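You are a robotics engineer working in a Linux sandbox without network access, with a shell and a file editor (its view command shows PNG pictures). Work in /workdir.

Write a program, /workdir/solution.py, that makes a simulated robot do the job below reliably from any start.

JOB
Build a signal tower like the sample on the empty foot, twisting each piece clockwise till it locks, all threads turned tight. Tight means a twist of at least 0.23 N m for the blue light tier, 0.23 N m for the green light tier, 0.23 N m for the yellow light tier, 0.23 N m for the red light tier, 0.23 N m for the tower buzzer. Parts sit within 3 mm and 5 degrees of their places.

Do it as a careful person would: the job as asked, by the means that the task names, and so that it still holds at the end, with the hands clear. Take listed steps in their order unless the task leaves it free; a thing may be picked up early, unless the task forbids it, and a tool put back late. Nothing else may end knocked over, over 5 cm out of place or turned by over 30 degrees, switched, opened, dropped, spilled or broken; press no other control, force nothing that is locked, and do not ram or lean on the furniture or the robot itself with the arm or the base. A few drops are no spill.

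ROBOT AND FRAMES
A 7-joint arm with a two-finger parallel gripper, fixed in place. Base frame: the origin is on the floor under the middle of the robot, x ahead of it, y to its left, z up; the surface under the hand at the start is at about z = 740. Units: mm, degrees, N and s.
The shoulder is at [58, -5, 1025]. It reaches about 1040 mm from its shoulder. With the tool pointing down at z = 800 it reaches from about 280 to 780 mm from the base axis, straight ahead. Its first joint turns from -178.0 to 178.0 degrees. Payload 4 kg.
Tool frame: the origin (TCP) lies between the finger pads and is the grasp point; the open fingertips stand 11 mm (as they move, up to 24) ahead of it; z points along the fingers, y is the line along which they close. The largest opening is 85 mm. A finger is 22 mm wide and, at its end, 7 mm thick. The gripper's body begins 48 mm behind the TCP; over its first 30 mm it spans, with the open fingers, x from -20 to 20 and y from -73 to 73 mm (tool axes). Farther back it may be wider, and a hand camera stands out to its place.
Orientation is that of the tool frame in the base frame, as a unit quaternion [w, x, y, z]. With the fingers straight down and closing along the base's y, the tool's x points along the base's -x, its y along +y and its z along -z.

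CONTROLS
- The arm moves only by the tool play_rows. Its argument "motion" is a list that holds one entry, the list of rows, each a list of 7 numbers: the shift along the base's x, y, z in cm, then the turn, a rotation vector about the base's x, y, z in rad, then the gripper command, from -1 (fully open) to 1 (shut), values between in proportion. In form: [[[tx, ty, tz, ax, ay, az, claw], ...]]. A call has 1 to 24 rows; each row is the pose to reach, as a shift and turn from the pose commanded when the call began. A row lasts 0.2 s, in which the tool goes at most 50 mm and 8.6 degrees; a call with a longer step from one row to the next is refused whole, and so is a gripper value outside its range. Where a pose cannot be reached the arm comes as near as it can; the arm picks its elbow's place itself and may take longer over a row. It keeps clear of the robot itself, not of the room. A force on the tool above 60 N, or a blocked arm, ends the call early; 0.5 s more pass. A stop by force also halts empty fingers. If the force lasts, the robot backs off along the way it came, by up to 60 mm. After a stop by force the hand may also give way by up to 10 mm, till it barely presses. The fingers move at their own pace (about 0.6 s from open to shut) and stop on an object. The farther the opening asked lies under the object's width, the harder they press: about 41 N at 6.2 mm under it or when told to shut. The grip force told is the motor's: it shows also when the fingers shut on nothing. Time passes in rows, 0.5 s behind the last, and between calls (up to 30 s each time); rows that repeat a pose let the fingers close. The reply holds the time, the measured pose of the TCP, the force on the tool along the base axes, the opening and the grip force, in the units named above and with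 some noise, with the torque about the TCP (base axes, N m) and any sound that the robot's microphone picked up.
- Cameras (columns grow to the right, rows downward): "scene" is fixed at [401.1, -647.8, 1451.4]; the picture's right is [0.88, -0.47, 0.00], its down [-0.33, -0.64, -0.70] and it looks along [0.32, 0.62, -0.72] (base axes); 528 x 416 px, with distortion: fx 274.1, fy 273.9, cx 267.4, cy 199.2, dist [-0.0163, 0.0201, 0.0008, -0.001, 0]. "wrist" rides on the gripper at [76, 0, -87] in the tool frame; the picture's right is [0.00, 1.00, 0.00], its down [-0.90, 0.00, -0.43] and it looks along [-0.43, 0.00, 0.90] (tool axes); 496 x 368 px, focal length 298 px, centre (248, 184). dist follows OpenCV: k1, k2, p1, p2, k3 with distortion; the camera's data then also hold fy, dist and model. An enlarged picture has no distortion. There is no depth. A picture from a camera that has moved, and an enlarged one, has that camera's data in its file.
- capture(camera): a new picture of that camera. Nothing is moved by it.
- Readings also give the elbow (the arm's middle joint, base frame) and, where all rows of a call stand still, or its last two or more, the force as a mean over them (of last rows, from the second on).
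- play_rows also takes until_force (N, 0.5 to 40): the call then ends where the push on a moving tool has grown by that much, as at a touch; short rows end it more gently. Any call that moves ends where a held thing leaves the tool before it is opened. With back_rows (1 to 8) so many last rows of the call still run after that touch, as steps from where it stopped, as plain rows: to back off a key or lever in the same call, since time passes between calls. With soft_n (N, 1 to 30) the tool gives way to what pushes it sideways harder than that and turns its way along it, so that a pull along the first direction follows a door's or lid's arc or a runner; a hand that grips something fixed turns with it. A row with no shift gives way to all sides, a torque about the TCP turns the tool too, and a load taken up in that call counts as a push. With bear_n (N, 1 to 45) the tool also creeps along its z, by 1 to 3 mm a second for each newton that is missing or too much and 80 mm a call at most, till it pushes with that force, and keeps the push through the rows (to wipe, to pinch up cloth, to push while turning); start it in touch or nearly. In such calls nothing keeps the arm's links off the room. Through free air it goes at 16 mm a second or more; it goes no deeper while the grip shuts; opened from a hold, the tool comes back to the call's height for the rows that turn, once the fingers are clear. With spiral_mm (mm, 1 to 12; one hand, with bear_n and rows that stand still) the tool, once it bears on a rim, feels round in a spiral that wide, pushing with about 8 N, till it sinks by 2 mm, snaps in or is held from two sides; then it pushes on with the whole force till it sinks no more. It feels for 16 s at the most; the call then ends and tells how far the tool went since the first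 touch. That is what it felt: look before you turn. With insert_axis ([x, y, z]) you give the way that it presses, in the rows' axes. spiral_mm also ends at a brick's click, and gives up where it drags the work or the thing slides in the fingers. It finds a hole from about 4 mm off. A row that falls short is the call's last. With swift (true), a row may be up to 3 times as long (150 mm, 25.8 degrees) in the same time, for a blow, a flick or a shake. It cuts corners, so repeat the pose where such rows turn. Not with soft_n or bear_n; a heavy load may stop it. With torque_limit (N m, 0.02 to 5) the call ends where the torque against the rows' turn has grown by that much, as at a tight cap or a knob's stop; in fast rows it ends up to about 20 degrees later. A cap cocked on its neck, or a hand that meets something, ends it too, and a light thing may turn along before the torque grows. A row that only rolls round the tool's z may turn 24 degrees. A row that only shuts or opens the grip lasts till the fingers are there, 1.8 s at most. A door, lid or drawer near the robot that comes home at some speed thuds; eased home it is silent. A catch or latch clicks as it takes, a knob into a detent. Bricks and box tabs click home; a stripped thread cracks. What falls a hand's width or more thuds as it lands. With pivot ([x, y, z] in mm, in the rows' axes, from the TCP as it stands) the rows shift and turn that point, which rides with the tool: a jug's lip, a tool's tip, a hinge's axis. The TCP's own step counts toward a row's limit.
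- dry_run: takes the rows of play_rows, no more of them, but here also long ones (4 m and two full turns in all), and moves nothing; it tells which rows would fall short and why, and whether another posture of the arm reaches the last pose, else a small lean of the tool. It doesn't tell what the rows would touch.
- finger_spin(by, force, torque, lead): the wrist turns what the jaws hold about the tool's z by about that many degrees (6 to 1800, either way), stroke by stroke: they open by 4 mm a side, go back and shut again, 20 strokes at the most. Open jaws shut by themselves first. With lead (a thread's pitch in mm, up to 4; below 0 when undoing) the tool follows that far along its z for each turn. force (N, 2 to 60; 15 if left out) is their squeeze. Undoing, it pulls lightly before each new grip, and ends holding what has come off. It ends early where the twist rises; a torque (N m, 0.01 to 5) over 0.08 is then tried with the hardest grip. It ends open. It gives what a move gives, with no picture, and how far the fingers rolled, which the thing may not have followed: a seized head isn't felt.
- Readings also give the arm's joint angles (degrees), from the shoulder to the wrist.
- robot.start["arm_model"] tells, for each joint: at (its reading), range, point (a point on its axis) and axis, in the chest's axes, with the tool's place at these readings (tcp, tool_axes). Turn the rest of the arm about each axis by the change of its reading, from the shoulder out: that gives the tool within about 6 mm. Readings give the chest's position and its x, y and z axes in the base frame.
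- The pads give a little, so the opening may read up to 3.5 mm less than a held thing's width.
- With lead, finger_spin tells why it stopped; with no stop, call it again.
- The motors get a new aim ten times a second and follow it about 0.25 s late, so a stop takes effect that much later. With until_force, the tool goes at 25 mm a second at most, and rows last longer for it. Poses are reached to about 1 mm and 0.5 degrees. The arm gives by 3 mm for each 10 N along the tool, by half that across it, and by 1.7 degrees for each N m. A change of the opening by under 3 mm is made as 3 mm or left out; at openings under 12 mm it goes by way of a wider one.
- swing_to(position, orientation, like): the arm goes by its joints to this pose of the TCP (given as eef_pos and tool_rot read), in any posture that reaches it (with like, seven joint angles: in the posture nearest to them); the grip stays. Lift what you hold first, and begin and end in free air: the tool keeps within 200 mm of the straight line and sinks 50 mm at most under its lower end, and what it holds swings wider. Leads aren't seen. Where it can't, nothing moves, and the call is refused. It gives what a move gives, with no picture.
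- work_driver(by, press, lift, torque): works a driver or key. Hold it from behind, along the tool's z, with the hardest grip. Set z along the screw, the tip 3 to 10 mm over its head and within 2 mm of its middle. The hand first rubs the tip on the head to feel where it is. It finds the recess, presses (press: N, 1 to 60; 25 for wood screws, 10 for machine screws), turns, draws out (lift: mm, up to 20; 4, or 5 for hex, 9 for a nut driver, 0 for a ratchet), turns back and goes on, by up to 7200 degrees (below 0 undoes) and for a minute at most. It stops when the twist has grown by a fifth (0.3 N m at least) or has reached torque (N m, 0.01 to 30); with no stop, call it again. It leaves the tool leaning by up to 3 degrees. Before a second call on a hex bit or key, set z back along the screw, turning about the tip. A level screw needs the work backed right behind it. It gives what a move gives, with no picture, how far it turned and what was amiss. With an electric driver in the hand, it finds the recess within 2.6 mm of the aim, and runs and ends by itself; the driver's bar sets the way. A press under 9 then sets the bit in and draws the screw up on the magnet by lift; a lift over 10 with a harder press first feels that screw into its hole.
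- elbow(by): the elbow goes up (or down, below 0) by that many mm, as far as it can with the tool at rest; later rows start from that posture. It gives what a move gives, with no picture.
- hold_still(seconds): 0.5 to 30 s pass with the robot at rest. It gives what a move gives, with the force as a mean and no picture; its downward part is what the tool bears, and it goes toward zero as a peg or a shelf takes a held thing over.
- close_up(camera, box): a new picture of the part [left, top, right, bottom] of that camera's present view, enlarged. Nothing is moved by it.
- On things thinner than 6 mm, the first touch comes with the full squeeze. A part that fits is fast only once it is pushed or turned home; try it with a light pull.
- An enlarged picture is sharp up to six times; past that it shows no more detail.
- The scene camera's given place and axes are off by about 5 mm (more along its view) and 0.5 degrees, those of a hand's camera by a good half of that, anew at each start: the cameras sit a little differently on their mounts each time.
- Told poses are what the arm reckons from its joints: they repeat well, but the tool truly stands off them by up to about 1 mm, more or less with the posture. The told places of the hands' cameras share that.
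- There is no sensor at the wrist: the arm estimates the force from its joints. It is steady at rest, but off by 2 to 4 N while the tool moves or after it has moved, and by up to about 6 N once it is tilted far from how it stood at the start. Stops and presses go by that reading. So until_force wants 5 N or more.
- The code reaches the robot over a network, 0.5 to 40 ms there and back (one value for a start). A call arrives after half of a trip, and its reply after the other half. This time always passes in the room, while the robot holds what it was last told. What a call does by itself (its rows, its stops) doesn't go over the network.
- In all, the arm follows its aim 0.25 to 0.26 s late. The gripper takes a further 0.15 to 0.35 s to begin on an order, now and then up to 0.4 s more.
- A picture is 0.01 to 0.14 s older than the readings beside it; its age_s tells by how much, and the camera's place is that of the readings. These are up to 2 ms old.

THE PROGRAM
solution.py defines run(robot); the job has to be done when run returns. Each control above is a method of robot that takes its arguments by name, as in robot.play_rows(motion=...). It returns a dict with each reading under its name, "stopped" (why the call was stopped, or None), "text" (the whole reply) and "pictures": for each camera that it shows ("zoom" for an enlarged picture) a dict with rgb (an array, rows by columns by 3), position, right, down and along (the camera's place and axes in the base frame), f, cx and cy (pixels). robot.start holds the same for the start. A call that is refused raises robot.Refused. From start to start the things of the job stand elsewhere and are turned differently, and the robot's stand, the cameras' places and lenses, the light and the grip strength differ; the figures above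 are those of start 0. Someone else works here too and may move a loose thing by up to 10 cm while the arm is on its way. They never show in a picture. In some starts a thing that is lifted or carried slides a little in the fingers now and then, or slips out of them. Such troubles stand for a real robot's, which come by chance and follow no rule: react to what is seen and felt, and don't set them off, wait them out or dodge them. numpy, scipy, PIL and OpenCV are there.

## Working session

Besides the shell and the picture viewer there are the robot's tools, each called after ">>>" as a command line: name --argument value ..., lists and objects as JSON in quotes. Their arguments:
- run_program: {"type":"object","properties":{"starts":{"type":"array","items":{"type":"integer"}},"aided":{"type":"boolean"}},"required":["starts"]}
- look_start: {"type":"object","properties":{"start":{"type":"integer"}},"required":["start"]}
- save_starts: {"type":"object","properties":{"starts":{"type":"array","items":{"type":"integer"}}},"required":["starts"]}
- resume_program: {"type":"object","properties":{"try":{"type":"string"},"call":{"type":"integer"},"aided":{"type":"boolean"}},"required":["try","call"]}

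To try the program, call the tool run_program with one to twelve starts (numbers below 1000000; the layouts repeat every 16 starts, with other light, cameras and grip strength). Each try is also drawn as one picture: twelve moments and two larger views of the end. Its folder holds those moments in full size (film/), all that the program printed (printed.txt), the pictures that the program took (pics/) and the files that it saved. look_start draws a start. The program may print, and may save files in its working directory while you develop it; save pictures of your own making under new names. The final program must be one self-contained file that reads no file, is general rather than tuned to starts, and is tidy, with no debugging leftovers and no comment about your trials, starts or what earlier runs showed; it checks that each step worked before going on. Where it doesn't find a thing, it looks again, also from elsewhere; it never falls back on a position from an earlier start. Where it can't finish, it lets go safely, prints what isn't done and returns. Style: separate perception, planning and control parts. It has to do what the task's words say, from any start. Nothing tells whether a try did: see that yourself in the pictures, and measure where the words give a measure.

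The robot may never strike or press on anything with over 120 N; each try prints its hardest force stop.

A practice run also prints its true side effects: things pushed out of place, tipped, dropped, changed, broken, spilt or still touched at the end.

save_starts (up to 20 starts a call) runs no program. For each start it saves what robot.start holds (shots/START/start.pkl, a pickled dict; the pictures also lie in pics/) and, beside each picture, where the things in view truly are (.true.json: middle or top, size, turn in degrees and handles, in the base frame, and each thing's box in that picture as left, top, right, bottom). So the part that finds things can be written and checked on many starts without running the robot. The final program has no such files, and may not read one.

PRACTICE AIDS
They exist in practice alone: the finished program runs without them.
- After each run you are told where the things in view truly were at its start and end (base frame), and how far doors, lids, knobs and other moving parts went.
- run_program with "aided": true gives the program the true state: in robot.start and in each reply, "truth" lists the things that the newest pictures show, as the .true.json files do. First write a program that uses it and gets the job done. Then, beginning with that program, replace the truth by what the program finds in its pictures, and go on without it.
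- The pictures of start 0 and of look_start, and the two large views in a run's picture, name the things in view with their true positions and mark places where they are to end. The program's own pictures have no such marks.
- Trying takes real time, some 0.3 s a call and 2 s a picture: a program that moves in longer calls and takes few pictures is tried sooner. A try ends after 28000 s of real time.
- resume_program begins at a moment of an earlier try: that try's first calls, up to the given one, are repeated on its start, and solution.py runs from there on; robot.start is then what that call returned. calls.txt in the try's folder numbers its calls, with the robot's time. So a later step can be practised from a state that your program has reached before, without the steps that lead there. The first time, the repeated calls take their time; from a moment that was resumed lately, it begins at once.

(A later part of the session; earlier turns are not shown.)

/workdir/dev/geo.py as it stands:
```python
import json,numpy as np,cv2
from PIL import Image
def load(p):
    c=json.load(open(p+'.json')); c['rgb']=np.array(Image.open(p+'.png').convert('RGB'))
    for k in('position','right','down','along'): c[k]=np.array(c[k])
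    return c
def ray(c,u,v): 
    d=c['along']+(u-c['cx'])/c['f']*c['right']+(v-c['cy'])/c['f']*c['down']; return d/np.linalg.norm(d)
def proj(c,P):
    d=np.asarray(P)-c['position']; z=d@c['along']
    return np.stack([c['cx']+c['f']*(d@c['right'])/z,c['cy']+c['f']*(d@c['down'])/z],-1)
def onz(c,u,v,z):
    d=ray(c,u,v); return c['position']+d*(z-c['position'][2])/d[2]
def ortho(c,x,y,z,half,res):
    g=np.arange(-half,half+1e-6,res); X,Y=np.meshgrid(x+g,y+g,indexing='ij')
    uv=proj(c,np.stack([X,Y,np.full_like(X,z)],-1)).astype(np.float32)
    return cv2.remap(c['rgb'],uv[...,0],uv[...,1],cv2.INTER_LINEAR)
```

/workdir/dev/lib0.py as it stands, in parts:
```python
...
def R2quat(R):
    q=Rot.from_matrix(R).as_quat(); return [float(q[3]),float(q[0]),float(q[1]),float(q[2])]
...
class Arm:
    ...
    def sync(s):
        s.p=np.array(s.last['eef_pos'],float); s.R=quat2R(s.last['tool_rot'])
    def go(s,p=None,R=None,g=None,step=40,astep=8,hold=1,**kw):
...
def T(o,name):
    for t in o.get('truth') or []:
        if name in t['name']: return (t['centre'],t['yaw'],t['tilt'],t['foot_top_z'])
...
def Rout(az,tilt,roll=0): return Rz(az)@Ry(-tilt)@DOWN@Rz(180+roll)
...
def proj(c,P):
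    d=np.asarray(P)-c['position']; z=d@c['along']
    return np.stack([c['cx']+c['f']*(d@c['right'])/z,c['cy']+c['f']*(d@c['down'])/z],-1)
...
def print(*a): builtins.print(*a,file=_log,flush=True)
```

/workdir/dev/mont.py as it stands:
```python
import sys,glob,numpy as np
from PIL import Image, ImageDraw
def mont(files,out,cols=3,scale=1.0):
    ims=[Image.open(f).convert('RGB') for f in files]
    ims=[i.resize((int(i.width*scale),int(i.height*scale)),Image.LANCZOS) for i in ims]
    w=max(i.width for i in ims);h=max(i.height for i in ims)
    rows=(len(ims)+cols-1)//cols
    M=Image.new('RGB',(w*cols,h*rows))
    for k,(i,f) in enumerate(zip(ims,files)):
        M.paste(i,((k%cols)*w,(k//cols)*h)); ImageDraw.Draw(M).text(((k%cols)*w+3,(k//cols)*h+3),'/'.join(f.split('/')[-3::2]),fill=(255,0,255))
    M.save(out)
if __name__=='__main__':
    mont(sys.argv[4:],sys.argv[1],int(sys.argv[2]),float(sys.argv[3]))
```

```bash
cd /workdir; cat $(ls -d runs/* | tail -1)/log.txt | sed -e 's/ t [0-9.]* p/ p/; s/j7 [-0-9.]*//; s/\.0\b//g; s/\["stopped.*/STOP/; s/ //g' | cut -c1-190
```

```text
downp[565.8,-129.8,768.5]yaw-135.2F[2.35,-0.03,0.2]M[-0.05,0.59,0.08]op85.30([566,-130,762],157,0,[740,784])[]
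gripp[565.8,-129.9,768.8]yaw-135.2F[2.07,0.49,0.74]M[-0.05,0.54,0.09]op5039.9([566,-130,762],157,0,[740,784])[]
overp[647.5,-29.3,853.4]yaw-135.2F[1.6,0.3,-2.4]M[0.17,0.05,0.03]op5039.4([648,-30,847],157,0,[825,869])[]
above000p[647.9,-29.9,825.1]yaw-135.2F[2.26,-2.05,-0.32]M[0.5,0.3,0.03]op5039.9([648,-30,818],157,0,[796,840])[]
touchp[647.8,-29.7,814.9]yaw-135.2F[1.9,-1.2,0.2]M[0.28,0.33,0.2]op5039.3([648,-30,808],157,0,[786,830])STOP
liftp[647.6,-29.7,825.3]yaw-135.2F[2.5,0,-0.9]M[0.2,0.27,-0.08]op5040([648,-30,819],157,0,[796,841])[]
above1.500p[649.4,-30.6,824.9]yaw-135.2F[2.78,0.07,-0.47]M[0.13,0.37,-0.01]op5039.9([650,-31,818],157,0,[796,840])[]
touchp[648.1,-29.7,816]yaw-135.2F[-0.7,-0.5,-2.4]M[0.32,0.31,-0.08]op5039.7([648,-30,808],155,0,[786,830])STOP
liftp[649.9,-30.6,826.5]yaw-135.1F[2.6,-0.8,-0.5]M[0.24,0.39,-0.05]op5039.2([650,-31,819],155,1,[797,842])[]
above2.500p[652.1,-30.7,825.8]yaw-134.9F[2.15,0.4,0.41]M[0.04,0.35,0.08]op5039.4([652,-31,818],155,1,[795,841])[]
touchp[652.3,-30.1,820.3]yaw-134.9F[1.4,0.3,-0.6]M[0.17,0.21,0.19]op5039.7([652,-31,813],155,1,[790,835])STOP
liftp[652.2,-30.8,830]yaw-134.9F[1.8,-1.2,-1]M[0.25,0.24,-0.09]op5039.2([652,-31,822],155,1,[800,845])[]
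above03.50p[648.1,-27.4,824.6]yaw-134.9F[2.88,0.81,-0.62]M[0.09,0.35,0]op5039.7([648,-28,817],155,1,[794,840])[]
touchp[648.2,-29.6,816.2]yaw-135.3F[2.9,-2.7,-2.6]M[0.31,0.38,0.16]op5039.2([648,-30,808],157,0,[786,830])STOP
liftp[647.5,-27.6,826.1]yaw-135.2F[0.2,0.5,-1.1]M[0.01,0.18,-0.13]op5039.4([647,-28,818],157,0,[796,840])[]
above004p[649.3,-27.8,825.2]yaw-135.7F[0.85,-0.94,-1.4]M[0.29,0.1,-0.14]op5039.2([649,-28,817],157,4,[793,842])[]
touchp[649.9,-28.8,817.4]yaw-135.6F[2.2,-1.4,-0.9]M[0.27,0.35,0.16]op5039.7([649,-30,810],158,5,[785,834])STOP
liftp[649.2,-27.2,828.2]yaw-135.6F[1,-2,-1.1]M[0.42,0.22,0.06]op5039.8([648,-28,820],158,5,[795,845])[]
above008p[651.4,-28.4,825.2]yaw-136.6F[1.08,2.11,-1.66]M[-0.29,0.16,0.02]op5039.8([650,-29,817],158,9,[790,844])[]
touchp[652.4,-28.6,818.5]yaw-136.6F[1.4,-0.8,0.8]M[0.01,0.21,0.19]op5039([651,-29,811],158,9,[784,838])STOP
turn1p[652.3,-29.5,818.4]yaw-146.3F[5.52,0.12,3.03]M[0.19,0.51,0.08]op5039.1([651,-30,811],148,8,[784,837])[]
turn2p[652.2,-30.5,818.3]yaw-156.8F[3,0.88,3.34]M[-0.1,0.47,0.12]op5039.2([651,-31,811],138,9,[784,838])[]
turn3p[652.1,-31.5,818.5]yaw-166.7F[2.31,0.54,3.69]M[0.04,0.18,0.01]op5039([651,-31,811],128,9,[784,838])[]
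turn4p[651.7,-32.4,818.6]yaw-176.6F[2.83,-0.76,3.9]M[0.2,0.43,0.15]op5039.8([650,-32,811],118,9,[784,838])[]
turn5p[651.4,-33.1,818.4]yaw173.3F[2.9,-0.49,4.11]M[0.07,0.44,-0.1]op5040.2([650,-33,811],108,8,[784,837])[]
turn6p[650.7,-34.1,818.3]yaw163F[4.03,0.71,3.91]M[-0.1,0.52,0.11]op5039.9([650,-34,811],97,9,[784,838])[]
turn7p[650.5,-35,818.5]yaw153.3F[1.5,1.19,2.51]M[-0.29,0.22,-0.18]op5039.7([650,-34,811],87,8,[784,838])[]
turn8p[649.6,-35.3,818.3]yaw143.2F[2.25,2.04,4.82]M[-0.31,0.37,-0.04]op5039.3([649,-35,811],77,8,[784,837])[]
turn9p[648.9,-35.3,818.4]yaw133.2F[1.98,-0.33,4.59]M[-0.03,0.25,0.04]op5039.8([649,-35,811],67,9,[784,838])[]
turn10p[648.2,-35.8,818.4]yaw123.3F[4.24,0.42,4.04]M[-0.24,0.54,-0.15]op5039.3([648,-35,811],58,9,[784,838])[]
turn11p[647.7,-36,818.4]yaw113.1F[3.91,0.87,3.78]M[-0.3,0.54,-0.13]op5039.6([648,-35,811],47,9,[784,838])[]
openp[647.4,-36,818.3]yaw113.1F[3.3,0.19,0.67]M[-0.07,0.5,-0.13]op85.30([690,149,765],-26,90,[731,799])[]
upp[628.3,-16.1,912.4]yaw113.2F[3.9,0.1,-0.4]M[0.02,0.54,-0.12]op85.30([690,149,765],-26,90,[731,799])[]
```

```bash
cd /workdir; cat > dev/e8.py <<'EOF'
def run(robot):
    a=Arm(robot)
    a.last=robot.swing_to(position=[600,0,1000],orientation=R2quat(Rout(0,0)),like=[0,15,0,95,0,60,0]); a.sync()
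    L=[]
    for nm,P in [('foot',[648,-30,790]),('buzz',[784,-12,769]),('green',[608,119,784])]:
        P=np.array(P,float)
        for h,t,d in [(0,0,60),(80,0,60),(-80,0,60),(0,25,60),(0,20,200),(0,45,130)]:
            if nm=='buzz' and t==0: t=15; h/=2
            R=Rout(h,t); o=a.go(P-d*R[:,2],R,hold=3)
            full=robot.capture(camera='wrist')['pictures']['wrist']
            u=proj(full,P); hw=35*full['f']/np.linalg.norm(P-full['position'])
            box=[float(u[0]-hw*1.35),float(u[1]-hw),float(u[0]+hw*1.35),float(u[1]+hw)]
            r=robot.close_up(camera='wrist',box=box)
            print(nm,h,t,d,o['stopped'],np.round(box,1),r['text'],[r['pictures']['zoom'][k] for k in('f','cx','cy')])
            L.append((nm,P,o['eef_pos'],o['tool_rot'],full,r['pictures']['zoom']))
        a.go(a.p+[-30,0,30])
    pickle.dump(L,open('cal.pkl','wb'))
EOF
cat dev/lib0.py dev/e8.py > solution.py
```

```text
(no output)
```

>>> run_program --starts '[0,16,32]' --aided true

```text
start 0: the program ran to its end; ended at 64 s after 58 calls; force stops 0; side effects: none; picture: runs/012_start0/film.png
truly, at the start (base frame, mm): blue light tier middle [566.0, -130.0, 762.0], turned 157.0 degrees; green light tier middle [608.0, 119.0, 762.0], turned 22.0 degrees; yellow light tier middle [666.0, -373.0, 762.0], turned 163.0 degrees; red light tier middle [716.0, 66.0, 762.0], turned 69.0 degrees; tower buzzer middle [784.0, -12.0, 754.0], turned -173.0 degrees
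truly, at the end (base frame, mm): blue light tier middle [566.0, -130.0, 762.0], turned 157.0 degrees; green light tier middle [608.0, 119.0, 762.0], turned 22.0 degrees; yellow light tier middle [666.0, -373.0, 762.0], turned 163.0 degrees; red light tier middle [716.0, 66.0, 762.0], turned 69.0 degrees; tower buzzer middle [784.0, -12.0, 754.0], turned -173.0 degrees; white light tier middle [628.0, -280.0, 762.0], turned -90.0 degrees

start 16: the program ran to its end; ended at 64 s after 58 calls; force stops 0; side effects: none; picture: runs/012_start16/film.png
truly, at the start (base frame, mm): blue light tier middle [566.0, -130.0, 762.0], turned 157.0 degrees; green light tier middle [608.0, 119.0, 762.0], turned 22.0 degrees; yellow light tier middle [666.0, -373.0, 762.0], turned 163.0 degrees; red light tier middle [716.0, 66.0, 762.0], turned 69.0 degrees; tower buzzer middle [784.0, -12.0, 754.0], turned -173.0 degrees
truly, at the end (base frame, mm): blue light tier middle [566.0, -130.0, 762.0], turned 157.0 degrees; green light tier middle [608.0, 119.0, 762.0], turned 22.0 degrees; yellow light tier middle [666.0, -373.0, 762.0], turned 163.0 degrees; red light tier middle [716.0, 66.0, 762.0], turned 69.0 degrees; tower buzzer middle [784.0, -12.0, 754.0], turned -173.0 degrees; white light tier middle [628.0, -280.0, 762.0], turned -90.0 degrees

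start 32: the program ran to its end; ended at 66 s after 58 calls; force stops 0; side effects: none; picture: runs/012_start32/film.png
truly, at the start (base frame, mm): blue light tier middle [566.0, -130.0, 762.0], turned 157.0 degrees; green light tier middle [608.0, 119.0, 762.0], turned 22.0 degrees; yellow light tier middle [666.0, -373.0, 762.0], turned 163.0 degrees; red light tier middle [716.0, 66.0, 762.0], turned 69.0 degrees; tower buzzer middle [784.0, -12.0, 754.0], turned -173.0 degrees; white light tier middle [628.0, -280.0, 762.0], turned -90.0 degrees
truly, at the end (base frame, mm): blue light tier middle [566.0, -130.0, 762.0], turned 157.0 degrees; green light tier middle [608.0, 119.0, 762.0], turned 22.0 degrees; yellow light tier middle [666.0, -373.0, 762.0], turned 163.0 degrees; red light tier middle [716.0, 66.0, 762.0], turned 69.0 degrees; tower buzzer middle [784.0, -12.0, 754.0], turned -173.0 degrees; white light tier middle [628.0, -280.0, 762.0], turned -90.0 degrees
```

```bash
cd /workdir; R=$(ls -d runs/*_start16 | tail -1); echo $R; head -n 8 $R/log.txt | cut -c1-200;  python3 dev/mont.py pics/m.png 6 0.5 $R/pics/*zoom.png
```

```text
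runs/012_start16
foot 0 0 60 None [162.5 129.9 334.  256.9] 2.89 times; it has an f, cx and cy of its own [863.2, 247.3, 156.8]
foot 80 0 60 None [163.7 129.4 335.6 256.7] 2.89 times; it has an f, cx and cy of its own [861.2, 243.2, 157.9]
foot -80 0 60 None [163.8 130.4 334.7 256.9] 2.90 times; it has an f, cx and cy of its own [866.2, 244.4, 156.0]
foot 0 25 60 None [163.1 130.  334.1 256.6] 2.90 times; it has an f, cx and cy of its own [865.7, 246.3, 157.0]
foot 0 20 200 None [199.7  92.3 295.  162.9] 5.20 times; it has an f, cx and cy of its own [1553.4, 251.4, 477.5]
foot 0 45 130 None [186.3 105.3 309.7 196.6] 4.02 times; it has an f, cx and cy of its own [1199.7, 248.0, 316.8]
buzz 0.0 15 60 None [163.1 130.  334.2 256.8] 2.90 times; it has an f, cx and cy of its own [865.2, 246.1, 156.8]
buzz 40.0 15 60 None [163.1 130.  334.5 256.9] 2.89 times; it has an f, cx and cy of its own [863.7, 245.7, 156.7]
```

View /workdir/pics/m.png

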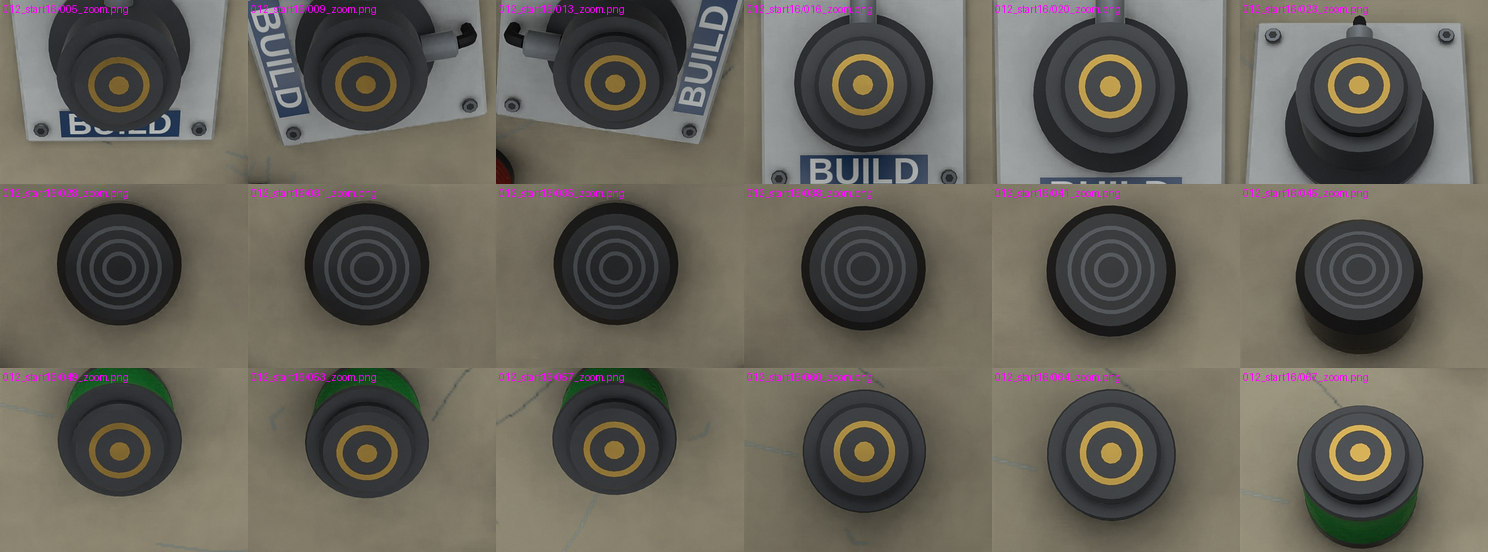

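```bash
cd /workdir; mkdir -p src; cat > src/p0_head.py <<'EOF'
"""Builds a signal tower like the sample on the empty foot.

Parts: the kit and geometry helpers, perception, planning, control, and the job that ties them
together. Lengths are in mm and angles in degrees, in the robot's base frame unless noted.
"""
import itertools
from collections import namedtuple

import cv2
import numpy as np
from scipy.optimize import least_squares
from scipy.spatial.transform import Rotation

# ======================================================================================
# The kit, and geometry helpers
# ======================================================================================

RADIUS = 25.0           # of every piece
NECK = 6.0              # height of the threaded neck on the foot and on each tier
TIER_BODY = 38.0        # a tier without its neck
BUZZER_HEIGHT = 29.0
FOOT_HEIGHT = 50.0      # from the table to the top of the foot's neck
THREAD_TURN = 90.0      # from where the thread takes to where it locks
THREAD_DROP = 2.0       # how far a piece sinks over that turn
TABLE_Z = 740.0         # roughly; the foot gives the exact height
COLOURS = ("blue", "green", "yellow", "red")
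BUZZER, FOOT = "buzzer", "foot"

# The rings on top of a piece: their radii and width, a dot in the middle, the dark field round them.
Pattern = namedtuple("Pattern", "rings width dot field")
CONTACT = Pattern(rings=(10.6,), width=2.5, dot=3.8, field=17.0)
GRILLE = Pattern(rings=(5.5, 11.0, 16.5), width=1.5, dot=0.0, field=21.0)

UP = np.array([0.0, 0.0, 1.0])


def height_of(name):
    return {BUZZER: BUZZER_HEIGHT, FOOT: FOOT_HEIGHT}.get(name, TIER_BODY + NECK)


def pattern_of(name):
    return GRILLE if name == BUZZER else CONTACT


def unit(vector):
    return vector / np.linalg.norm(vector)


def wrap(angle):
    return (angle + 180.0) % 360.0 - 180.0


def turn(axis, angle):
    """Rotation matrix about a unit axis."""
    return Rotation.from_rotvec(np.radians(angle) * np.asarray(axis, float)).as_matrix()


def level(heading):
    """Horizontal unit vector."""
    return np.array([np.cos(np.radians(heading)), np.sin(np.radians(heading)), 0.0])


def heading_of(vector):
    return float(np.degrees(np.arctan2(vector[1], vector[0])))


def angle_between(a, b):
    return float(np.degrees(np.arccos(np.clip(unit(a) @ unit(b), -1.0, 1.0))))


def turn_onto(a, b):
    """The smallest rotation that takes direction a to direction b."""
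    axis = np.cross(a, b)
    return turn(unit(axis), angle_between(a, b)) if np.linalg.norm(axis) > 1e-9 else np.eye(3)


def plane_axes(normal):
    """Two unit vectors that span the plane with this normal."""
    return turn_onto(UP, normal).T[:2]


def flat_distance(a, b):
    return float(np.hypot(a[0] - b[0], a[1] - b[1]))


class Pose(namedtuple("Pose", "pos rot")):
    """A frame: its origin, and its axes as the columns of a matrix."""

    def to_world(self, local):
        return self.pos + np.asarray(local) @ self.rot.T

    def to_local(self, point):
        return (np.asarray(point) - self.pos) @ self.rot

    def shifted(self, shift):
        return Pose(self.pos + shift, self.rot)

    def backed(self, distance):
        """Drawn back along its own z."""
        return self.shifted(-distance * self.rot[:, 2])

    def turned(self, rotation, pivot):
        return Pose(pivot + rotation @ (self.pos - pivot), rotation @ self.rot)


EOF
cat > /tmp/a.py <<'EOF'
import sys,pickle,glob; sys.path.insert(0,'dev')
from geo import *
L=pickle.load(open('runs/012_start16/cal.pkl','rb'))
for k in (9,10,15,16):
    nm,P,_,_,full,c=L[k]
    c=dict(c); c['cx']-=.5; c['cy']-=.5
    # centre by symmetry
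    from scipy.optimize import minimize
    g=np.arange(-19,19.01,.1); r=np.hypot(*np.meshgrid(g,g))
    def cost(d):
        o=ortho(c,P[0]+d[0],P[1]+d[1],P[2],19,.1)[...,0].astype(float)
        return ((o-o[::-1,::-1])[r<17]**2).mean()
    best=min((cost((x,y)),x,y) for x in np.arange(-6,6,.5) for y in np.arange(-6,6,.5))
    d=minimize(cost,best[1:],method='Nelder-Mead').x
    o=ortho(c,P[0]+d[0],P[1]+d[1],P[2],27,.1)[...,0].astype(float); g=np.arange(-27,27.01,.1); r=np.hypot(*np.meshgrid(g,g))
    print(nm,d.round(2),' '.join('%d'%o[(r>=a-.2)&(r<a+.2)].mean() for a in np.arange(0,26,.5)))
EOF
python3 /tmp/a.py
```

```text
buzz [2.85 1.75] 46 46 46 46 46 46 46 46 46 45 65 72 72 53 45 45 46 46 46 45 71 72 72 47 46 46 46 46 46 48 72 72 69 45 45 45 45 45 45 45 45 37 23 24 24 24 24 32 88 90 91 93
buzz [2.14 1.85] 57 56 56 57 57 57 57 57 57 56 74 85 85 67 57 57 57 57 57 56 79 85 86 62 57 57 57 57 57 56 83 85 85 58 57 57 57 57 57 57 57 56 26 26 26 26 26 28 57 80 96 97
green [3.19 1.35] 156 156 156 156 156 156 156 156 73 57 57 57 57 57 57 57 57 57 61 145 156 155 155 147 61 56 56 56 56 56 56 55 55 56 39 37 37 42 45 46 48 50 51 51 52 52 41 63 90 90 91 93
green [2.52 1.73] 189 188 188 188 187 187 187 188 93 67 67 67 67 67 67 67 67 67 69 159 188 188 188 187 85 67 67 67 67 67 67 67 67 67 54 42 42 46 53 55 57 59 61 62 63 64 60 63 75 83 92 96
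```

```bash
cd /workdir; sed -i 's/^GRILLE = .*/GRILLE = Pattern(rings=(5.6, 10.6, 15.6), width=1.5, dot=0.0, field=20.0)/; s/^CONTACT = .*/CONTACT = Pattern(rings=(10.6,), width=2.5, dot=3.9, field=16.0)/' src/p0_head.py
cat > src/p1_perception.py <<'EOF'
# ======================================================================================
# Perception
# ======================================================================================

Mark = namedtuple("Mark", "centre normal")   # the ring pattern on top of a piece, as seen


class View:
    """A picture with its camera's place, corrected by the mount's error (shift, rotation vector)."""

    def __init__(self, picture, mount=np.zeros(6)):
        self.rgb = np.asarray(picture["rgb"], np.float32)
        self.size = np.array(self.rgb.shape[1::-1], float)
        self.focal = float(picture["f"])
        self.middle = np.array([picture["cx"], picture["cy"]], float)
        axes = np.column_stack([picture["right"], picture["down"], picture["along"]])
        self.told = Pose(np.array(picture["position"], float), Rotation.from_matrix(axes).as_matrix())
        self.pose = mounted(self.told, mount)

    def project(self, points):
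        local = self.pose.to_local(points)
        return self.middle + self.focal * local[..., :2] / np.maximum(local[..., 2:], 1e-3)

    def shows(self, points, margin=0.0):
        pixels = self.project(points)
        return np.all((pixels > margin) & (pixels < self.size - margin), axis=-1)

    def rays(self, pixels):
        flat = (np.asarray(pixels) - self.middle) / self.focal
        return np.concatenate([flat, np.ones_like(flat[..., :1])], axis=-1) @ self.pose.rot.T

    def on_plane(self, pixels, origin, normal):
        rays = self.rays(pixels)
        return self.pose.pos + rays * ((origin - self.pose.pos) @ normal / (rays @ normal))[..., None]

    def sample(self, points, image=None):
        """The picture's values (or those of an image like it) at a grid of points; 0 outside."""
        pixels = np.clip(self.project(points) - 0.5, -9.0, 9999.0).astype(np.float32)
        return cv2.remap(self.rgb if image is None else image, pixels[..., 0], pixels[..., 1], cv2.INTER_LINEAR)

    def pixel_size(self, point):
        return np.linalg.norm(point - self.pose.pos) / self.focal


def mounted(told, mount):
    return Pose(told.to_world(mount[:3]), told.rot @ Rotation.from_rotvec(mount[3:]).as_matrix())


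def plane_grid(origin, normal, half, step):
    steps = np.arange(-round(half / step), round(half / step) + 1) * step
    first, second = plane_axes(normal)
    return origin + steps[:, None, None] * first + steps[None, :, None] * second


def peaks(score, threshold, apart):
    """Indices of the local maxima above a threshold, best first."""
    highest = cv2.dilate(score, np.ones((apart, apart), np.uint8))
    found = np.argwhere((score >= highest) & (score > threshold))
    return sorted(map(tuple, found), key=lambda index: -score[index])


# ---- The ring patterns ----------------------------------------------------------------

def match_pattern(view, origin, normal, pattern, reach, step=0.5, threshold=0.45):
    """Points of a plane, within reach of its origin, where the picture looks like the pattern."""
    radii = np.linalg.norm(plane_grid(np.zeros(3), UP, pattern.field, step), axis=-1)
    ideal = (radii < pattern.dot).astype(np.float32)
    for ring in pattern.rings:
        ideal[np.abs(radii - ring) < pattern.width / 2] = 1.0
    ideal = cv2.GaussianBlur(ideal, (0, 0), max(0.6, 0.6 * view.pixel_size(origin)) / step)
    inside = (radii < pattern.field).astype(np.float32)
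    count = inside.sum()
    ideal = inside * (ideal - (ideal * inside).sum() / count)
    ideal /= np.linalg.norm(ideal)

    grid = plane_grid(origin, normal, reach + pattern.field, step)
    flat = np.log(view.sample(grid, np.ascontiguousarray(view.rgb[..., 0])) + 10.0)
    flat = cv2.GaussianBlur(flat, (0, 0), 0.4 / step) - 4.0
    spread = cv2.filter2D(flat * flat, -1, inside) - cv2.filter2D(flat, -1, inside) ** 2 / count
    score = cv2.filter2D(flat, -1, ideal) / np.sqrt(np.maximum(spread, 0.0) + 4e-4 * count)
    score[np.linalg.norm(grid - origin, axis=-1) > reach] = 0.0
    return [grid[index] for index in peaks(score, threshold, int(30 / step))]


def trace_rings(view, mark, pattern):
    """Pixels along the middle of each ring near a supposed mark, and each one's ring radius."""
    angles = np.linspace(0.0, 2 * np.pi, 72, endpoint=False)
    spokes = np.column_stack([np.cos(angles), np.sin(angles)]) @ plane_axes(mark.normal)
    across = np.linspace(-1.0, 1.0, 33) * (pattern.width + 1.0)
    red = cv2.GaussianBlur(view.rgb[..., 0], (0, 0), 1.0)
    pixels, radii = [], []
    for ring in pattern.rings:
        points = mark.centre + spokes[:, None] * (ring + across)[:, None]
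        profile = view.sample(points, red)
        floor, top = np.percentile(profile, 15, axis=1)[:, None], profile.max(axis=1)[:, None]
        weight = np.clip((profile - floor) / (top - floor + 1e-6), 0.3, 0.7) - 0.3
        ridge = (top[:, 0] > 1.15 * floor[:, 0] + 2.0) & (weight[:, [0, -1]].max(axis=1) < 0.1)
        ridge &= view.shows(points, 1.0).all(axis=1)
        offset = weight[ridge] @ across / weight[ridge].sum(axis=1)
        pixels.append(view.project(mark.centre + spokes[ridge] * (ring + offset)[:, None]))
        radii.append(np.full(ridge.sum(), ring))
    return np.concatenate(pixels), np.concatenate(radii)


def fit_mark(view, mark, pattern, free_tilt=False):
    """Refines a supposed mark from the shape and size of its rings; None if they aren't there."""
    needed = 0.6 * 72 * len(pattern.rings)
    for _ in range(4):
        pixels, radii = trace_rings(view, mark, pattern)
        if len(radii) < 0.4 * needed:
            return None
        axes = plane_axes(mark.normal)

        def moved(change):
            return Mark(mark.centre + change[:3], unit(mark.normal + change[3:] @ axes[:len(change) - 3]))

        def misfit(change):
            centre, normal = moved(change)
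            return np.linalg.norm(view.on_plane(pixels, centre, normal) - centre, axis=1) - radii

        fit = least_squares(misfit, np.zeros(5 if free_tilt else 3), loss="soft_l1", f_scale=0.1, max_nfev=40)
        mark = moved(fit.x)
    return mark if np.sum(np.abs(fit.fun) < 0.3) >= needed else None


def find_mark(view, origin, normal, pattern, reach, free_tilt=False):
    """The mark nearest to the origin, in or near the plane through it."""
    spots = match_pattern(view, origin, normal, pattern, reach, threshold=0.3)[:4]
    for spot in sorted(spots, key=lambda spot: np.linalg.norm(spot - origin)):
        mark = fit_mark(view, Mark(spot, normal), pattern, free_tilt)
        if mark is not None:
            return mark
    return None


def solve_mount(sightings):
    """The hand camera's mounting error, and the place of a fixed mark that it saw from several poses.

    Each sighting is the camera's told pose and the mark's place in the camera's own frame.
    """
    def misfit(unknown):
        errors = [unknown[:3] / 3.0, unknown[3:6] / np.radians(0.4)]
        for told, seen in sightings:
            error = mounted(told, unknown[:6]).to_local(unknown[6:]) - seen
            distance = np.linalg.norm(seen)
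            along = error @ seen / distance
            errors += [(error - along * seen / distance) / (0.1 + 0.001 * distance), [along / (0.006 * distance)]]
        return np.concatenate(errors)

    told, seen = sightings[-1]
    unknown = least_squares(misfit, np.r_[np.zeros(6), told.to_world(seen)], loss="soft_l1", x_scale="jac").x
    return unknown[:6], unknown[6:]


EOF
cat > /tmp/a.py <<'EOF'
import sys,pickle,glob,time
exec(open('src/p0_head.py').read()+open('src/p1_perception.py').read())
np.set_printoptions(precision=2,suppress=True,linewidth=200)
for run in (0,16,32):
    L=pickle.load(open(f'runs/012_start{run}/cal.pkl','rb'))
    S=[]
    for nm,P,_,_,full,c in L[:6]:
        v=View(c); m=find_mark(v,P,UP,CONTACT,12)
        S.append((v.told,v.pose.to_local(m.centre)))
    mount,foot=solve_mount(S); print(run,mount[:3],np.degrees(mount[3:]),foot)
    for nm,P,_,_,full,c in L:
        pat=GRILLE if nm=='buzz' else CONTACT
        t=time.time()
        v=View(c,mount); m=find_mark(v,P,UP,pat,12); m2=find_mark(v,P,UP,pat,12,True); m3=find_mark(View(full,mount),P,UP,pat,12)
        if run!=32: print('  ',nm,m.centre-P,m2.centre-P,np.degrees(m2.normal[:2]),round(angle_between(v.pose.pos-P,UP)),None if m3 is None else m3.centre-P,round(time.time()-t,2))
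EOF
python3 /tmp/a.py
```

```text
0 [3.49 0.11 0.32] [-0.1   0.07 -0.03] [647.79 -29.54 790.64]
   foot [-0.15  0.58  0.45] [-0.16  0.58  0.43] [ 0.03 -0.03] 27 [-0.38  0.6   0.11] 0.05
   foot [-0.31  0.34  0.52] [-0.29  0.4   0.66] [-0.04 -0.21] 27 [-0.35  0.12  0.03] 0.05
   foot [-0.27  0.62  0.51] [-0.27  0.62  0.52] [0.02 0.02] 27 [-0.26  0.74  0.28] 0.05
   foot [-0.15  0.35  0.61] [-0.09  0.32  0.65] [ 4.77 -1.68] 2 [-0.15  0.36  0.2 ] 0.06
   foot [-0.28  0.45  2.04] [-0.35  0.44  2.06] [-10.68  -1.29] 5 [-0.11  0.48 -0.09] 0.1
   foot [-0.65  0.41  1.39] [-0.59  0.41  1.27] [-0.14 -0.15] 26 [-0.18  0.42  0.42] 0.05
   buzz [0.17 0.54 0.78] [0.18 0.54 0.82] [-0.12  0.04] 12 [0.17 0.55 0.81] 0.06
   buzz [-0.02  0.9   0.69] [-0.02  0.91  0.7 ] [-0.03  0.  ] 12 [-0.05  0.89  0.41] 0.06
   buzz [-0.07  0.42  0.67] [-0.07  0.41  0.71] [-0.28 -0.08] 12 [-0.07  0.42  0.62] 0.07
   buzz [-0.17  0.54  0.77] [-0.18  0.54  0.79] [-0.49 -0.17] 2 [-0.15  0.57  0.43] 0.06
   buzz [-0.52  0.5   2.45] [-0.52  0.5   2.46] [0.06 0.  ] 5 [-0.38  0.54  0.9 ] 0.08
   buzz [-0.69  0.47  1.62] [-0.62  0.47  1.47] [-0.16 -0.21] 26 [-0.41  0.49  1.12] 0.07
   green [ 0.03 -0.03  0.31] [ 0.09 -0.04  0.44] [-0.22 -0.11] 27 [-0.17 -0.02 -0.01] 0.05
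   green [-0.05 -0.    0.53] [-0.04  0.03  0.61] [-0.11 -0.09] 27 [-0.07 -0.2   0.17] 0.05
   green [0.27 0.2  0.25] [0.28 0.18 0.29] [-0.08  0.06] 27 [ 0.27  0.38 -0.11] 0.06
   green [0.08 0.01 0.48] [0.07 0.01 0.58] [-1.47 -0.26] 2 [0.1  0.02 0.11] 0.05
   green [-0.27 -0.27  1.81] [-0.34 -0.27  1.81] [-10.57  -0.97] 5 [-0.07 -0.24 -0.17] 0.1
   green [-0.39 -0.33  1.  ] [-0.33 -0.33  0.88] [-0.13 -0.24] 26 [ 0.11 -0.32  0.05] 0.05
16 [ 1.86  3.24 -1.51] [0.08 0.09 0.01] [647.68 -30.21 790.28]
   foot [-0.57 -0.19  0.22] [-0.56 -0.19  0.25] [-0.05  0.03] 26 [-0.83 -0.19 -0.22] 0.05
   foot [-0.26 -0.26  0.04] [-0.25 -0.23  0.11] [ 0.05 -0.14] 26 [-0.3  -0.46 -0.34] 0.05
   foot [-0.27 -0.23  0.09] [-0.26 -0.28  0.2 ] [-0.03  0.17] 26 [-0.31 -0.08 -0.19] 0.05
   foot [-0.29 -0.17  0.14] [-0.24 -0.19  0.21] [ 3.77 -1.4 ] 1 [-0.27 -0.17 -0.21] 0.06
   foot [-0.57 -0.13  1.42] [-0.57 -0.13  1.36] [-0.31  0.24] 6 [-0.43 -0.14  0.05] 0.08
   foot [-0.47 -0.33  0.67] [-0.41 -0.32  0.55] [-0.13  0.18] 26 [-0.14 -0.32 -0.01] 0.05
   buzz [-0.09 -0.42  0.28] [-0.09 -0.42  0.27] [0.04 0.14] 11 [-0.11 -0.34  0.17] 0.07
   buzz [-0.01 -0.19  0.19] [ 0.01 -0.18  0.31] [-0.35 -0.21] 11 [-0.06 -0.23 -0.06] 0.07
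   buzz [-0.3  -0.46  0.38] [-0.3  -0.46  0.39] [-0.05  0.01] 11 [-0.31 -0.45  0.24] 0.07
   buzz [-0.18 -0.35  0.14] [-0.19 -0.35  0.15] [-0.48  0.07] 1 [-0.17 -0.34 -0.1 ] 0.07
   buzz [-0.54 -0.48  1.85] [-0.53 -0.47  1.79] [-0.23  0.07] 6 [-0.41 -0.46  0.74] 0.08
   buzz [-0.65 -0.42  1.04] [-0.61 -0.42  0.96] [-0.09  0.13] 26 [-0.34 -0.41  0.47] 0.07
   green [ 0.29 -0.57  0.08] [ 0.33 -0.57  0.17] [-0.16 -0.08] 26 [ 0.09 -0.51 -0.3 ] 0.05
   green [ 0.13 -0.66 -0.04] [ 0.14 -0.62  0.06] [-0.09 -0.13] 26 [ 0.11 -0.84 -0.4 ] 0.05
   green [ 0.19 -0.82 -0.01] [ 0.2  -0.88  0.13] [-0.06  0.2 ] 27 [ 0.16 -0.69 -0.28] 0.05
   green [ 0.15 -0.76  0.05] [ 0.13 -0.75  0.15] [-1.76  0.08] 1 [ 0.16 -0.77 -0.28] 0.06
   green [-0.12 -0.59  1.76] [-0.19 -0.6   1.72] [-11.16  -0.38] 6 [ 0.06 -0.56 -0.18] 0.06
   green [-0.24 -0.78  0.71] [-0.19 -0.78  0.61] [-0.12  0.19] 26 [ 0.23 -0.77 -0.25] 0.05
32 [ 1.84  1.97 -5.64] [ 0.04 -0.22 -0.14] [648.24 -29.77 789.94]
```

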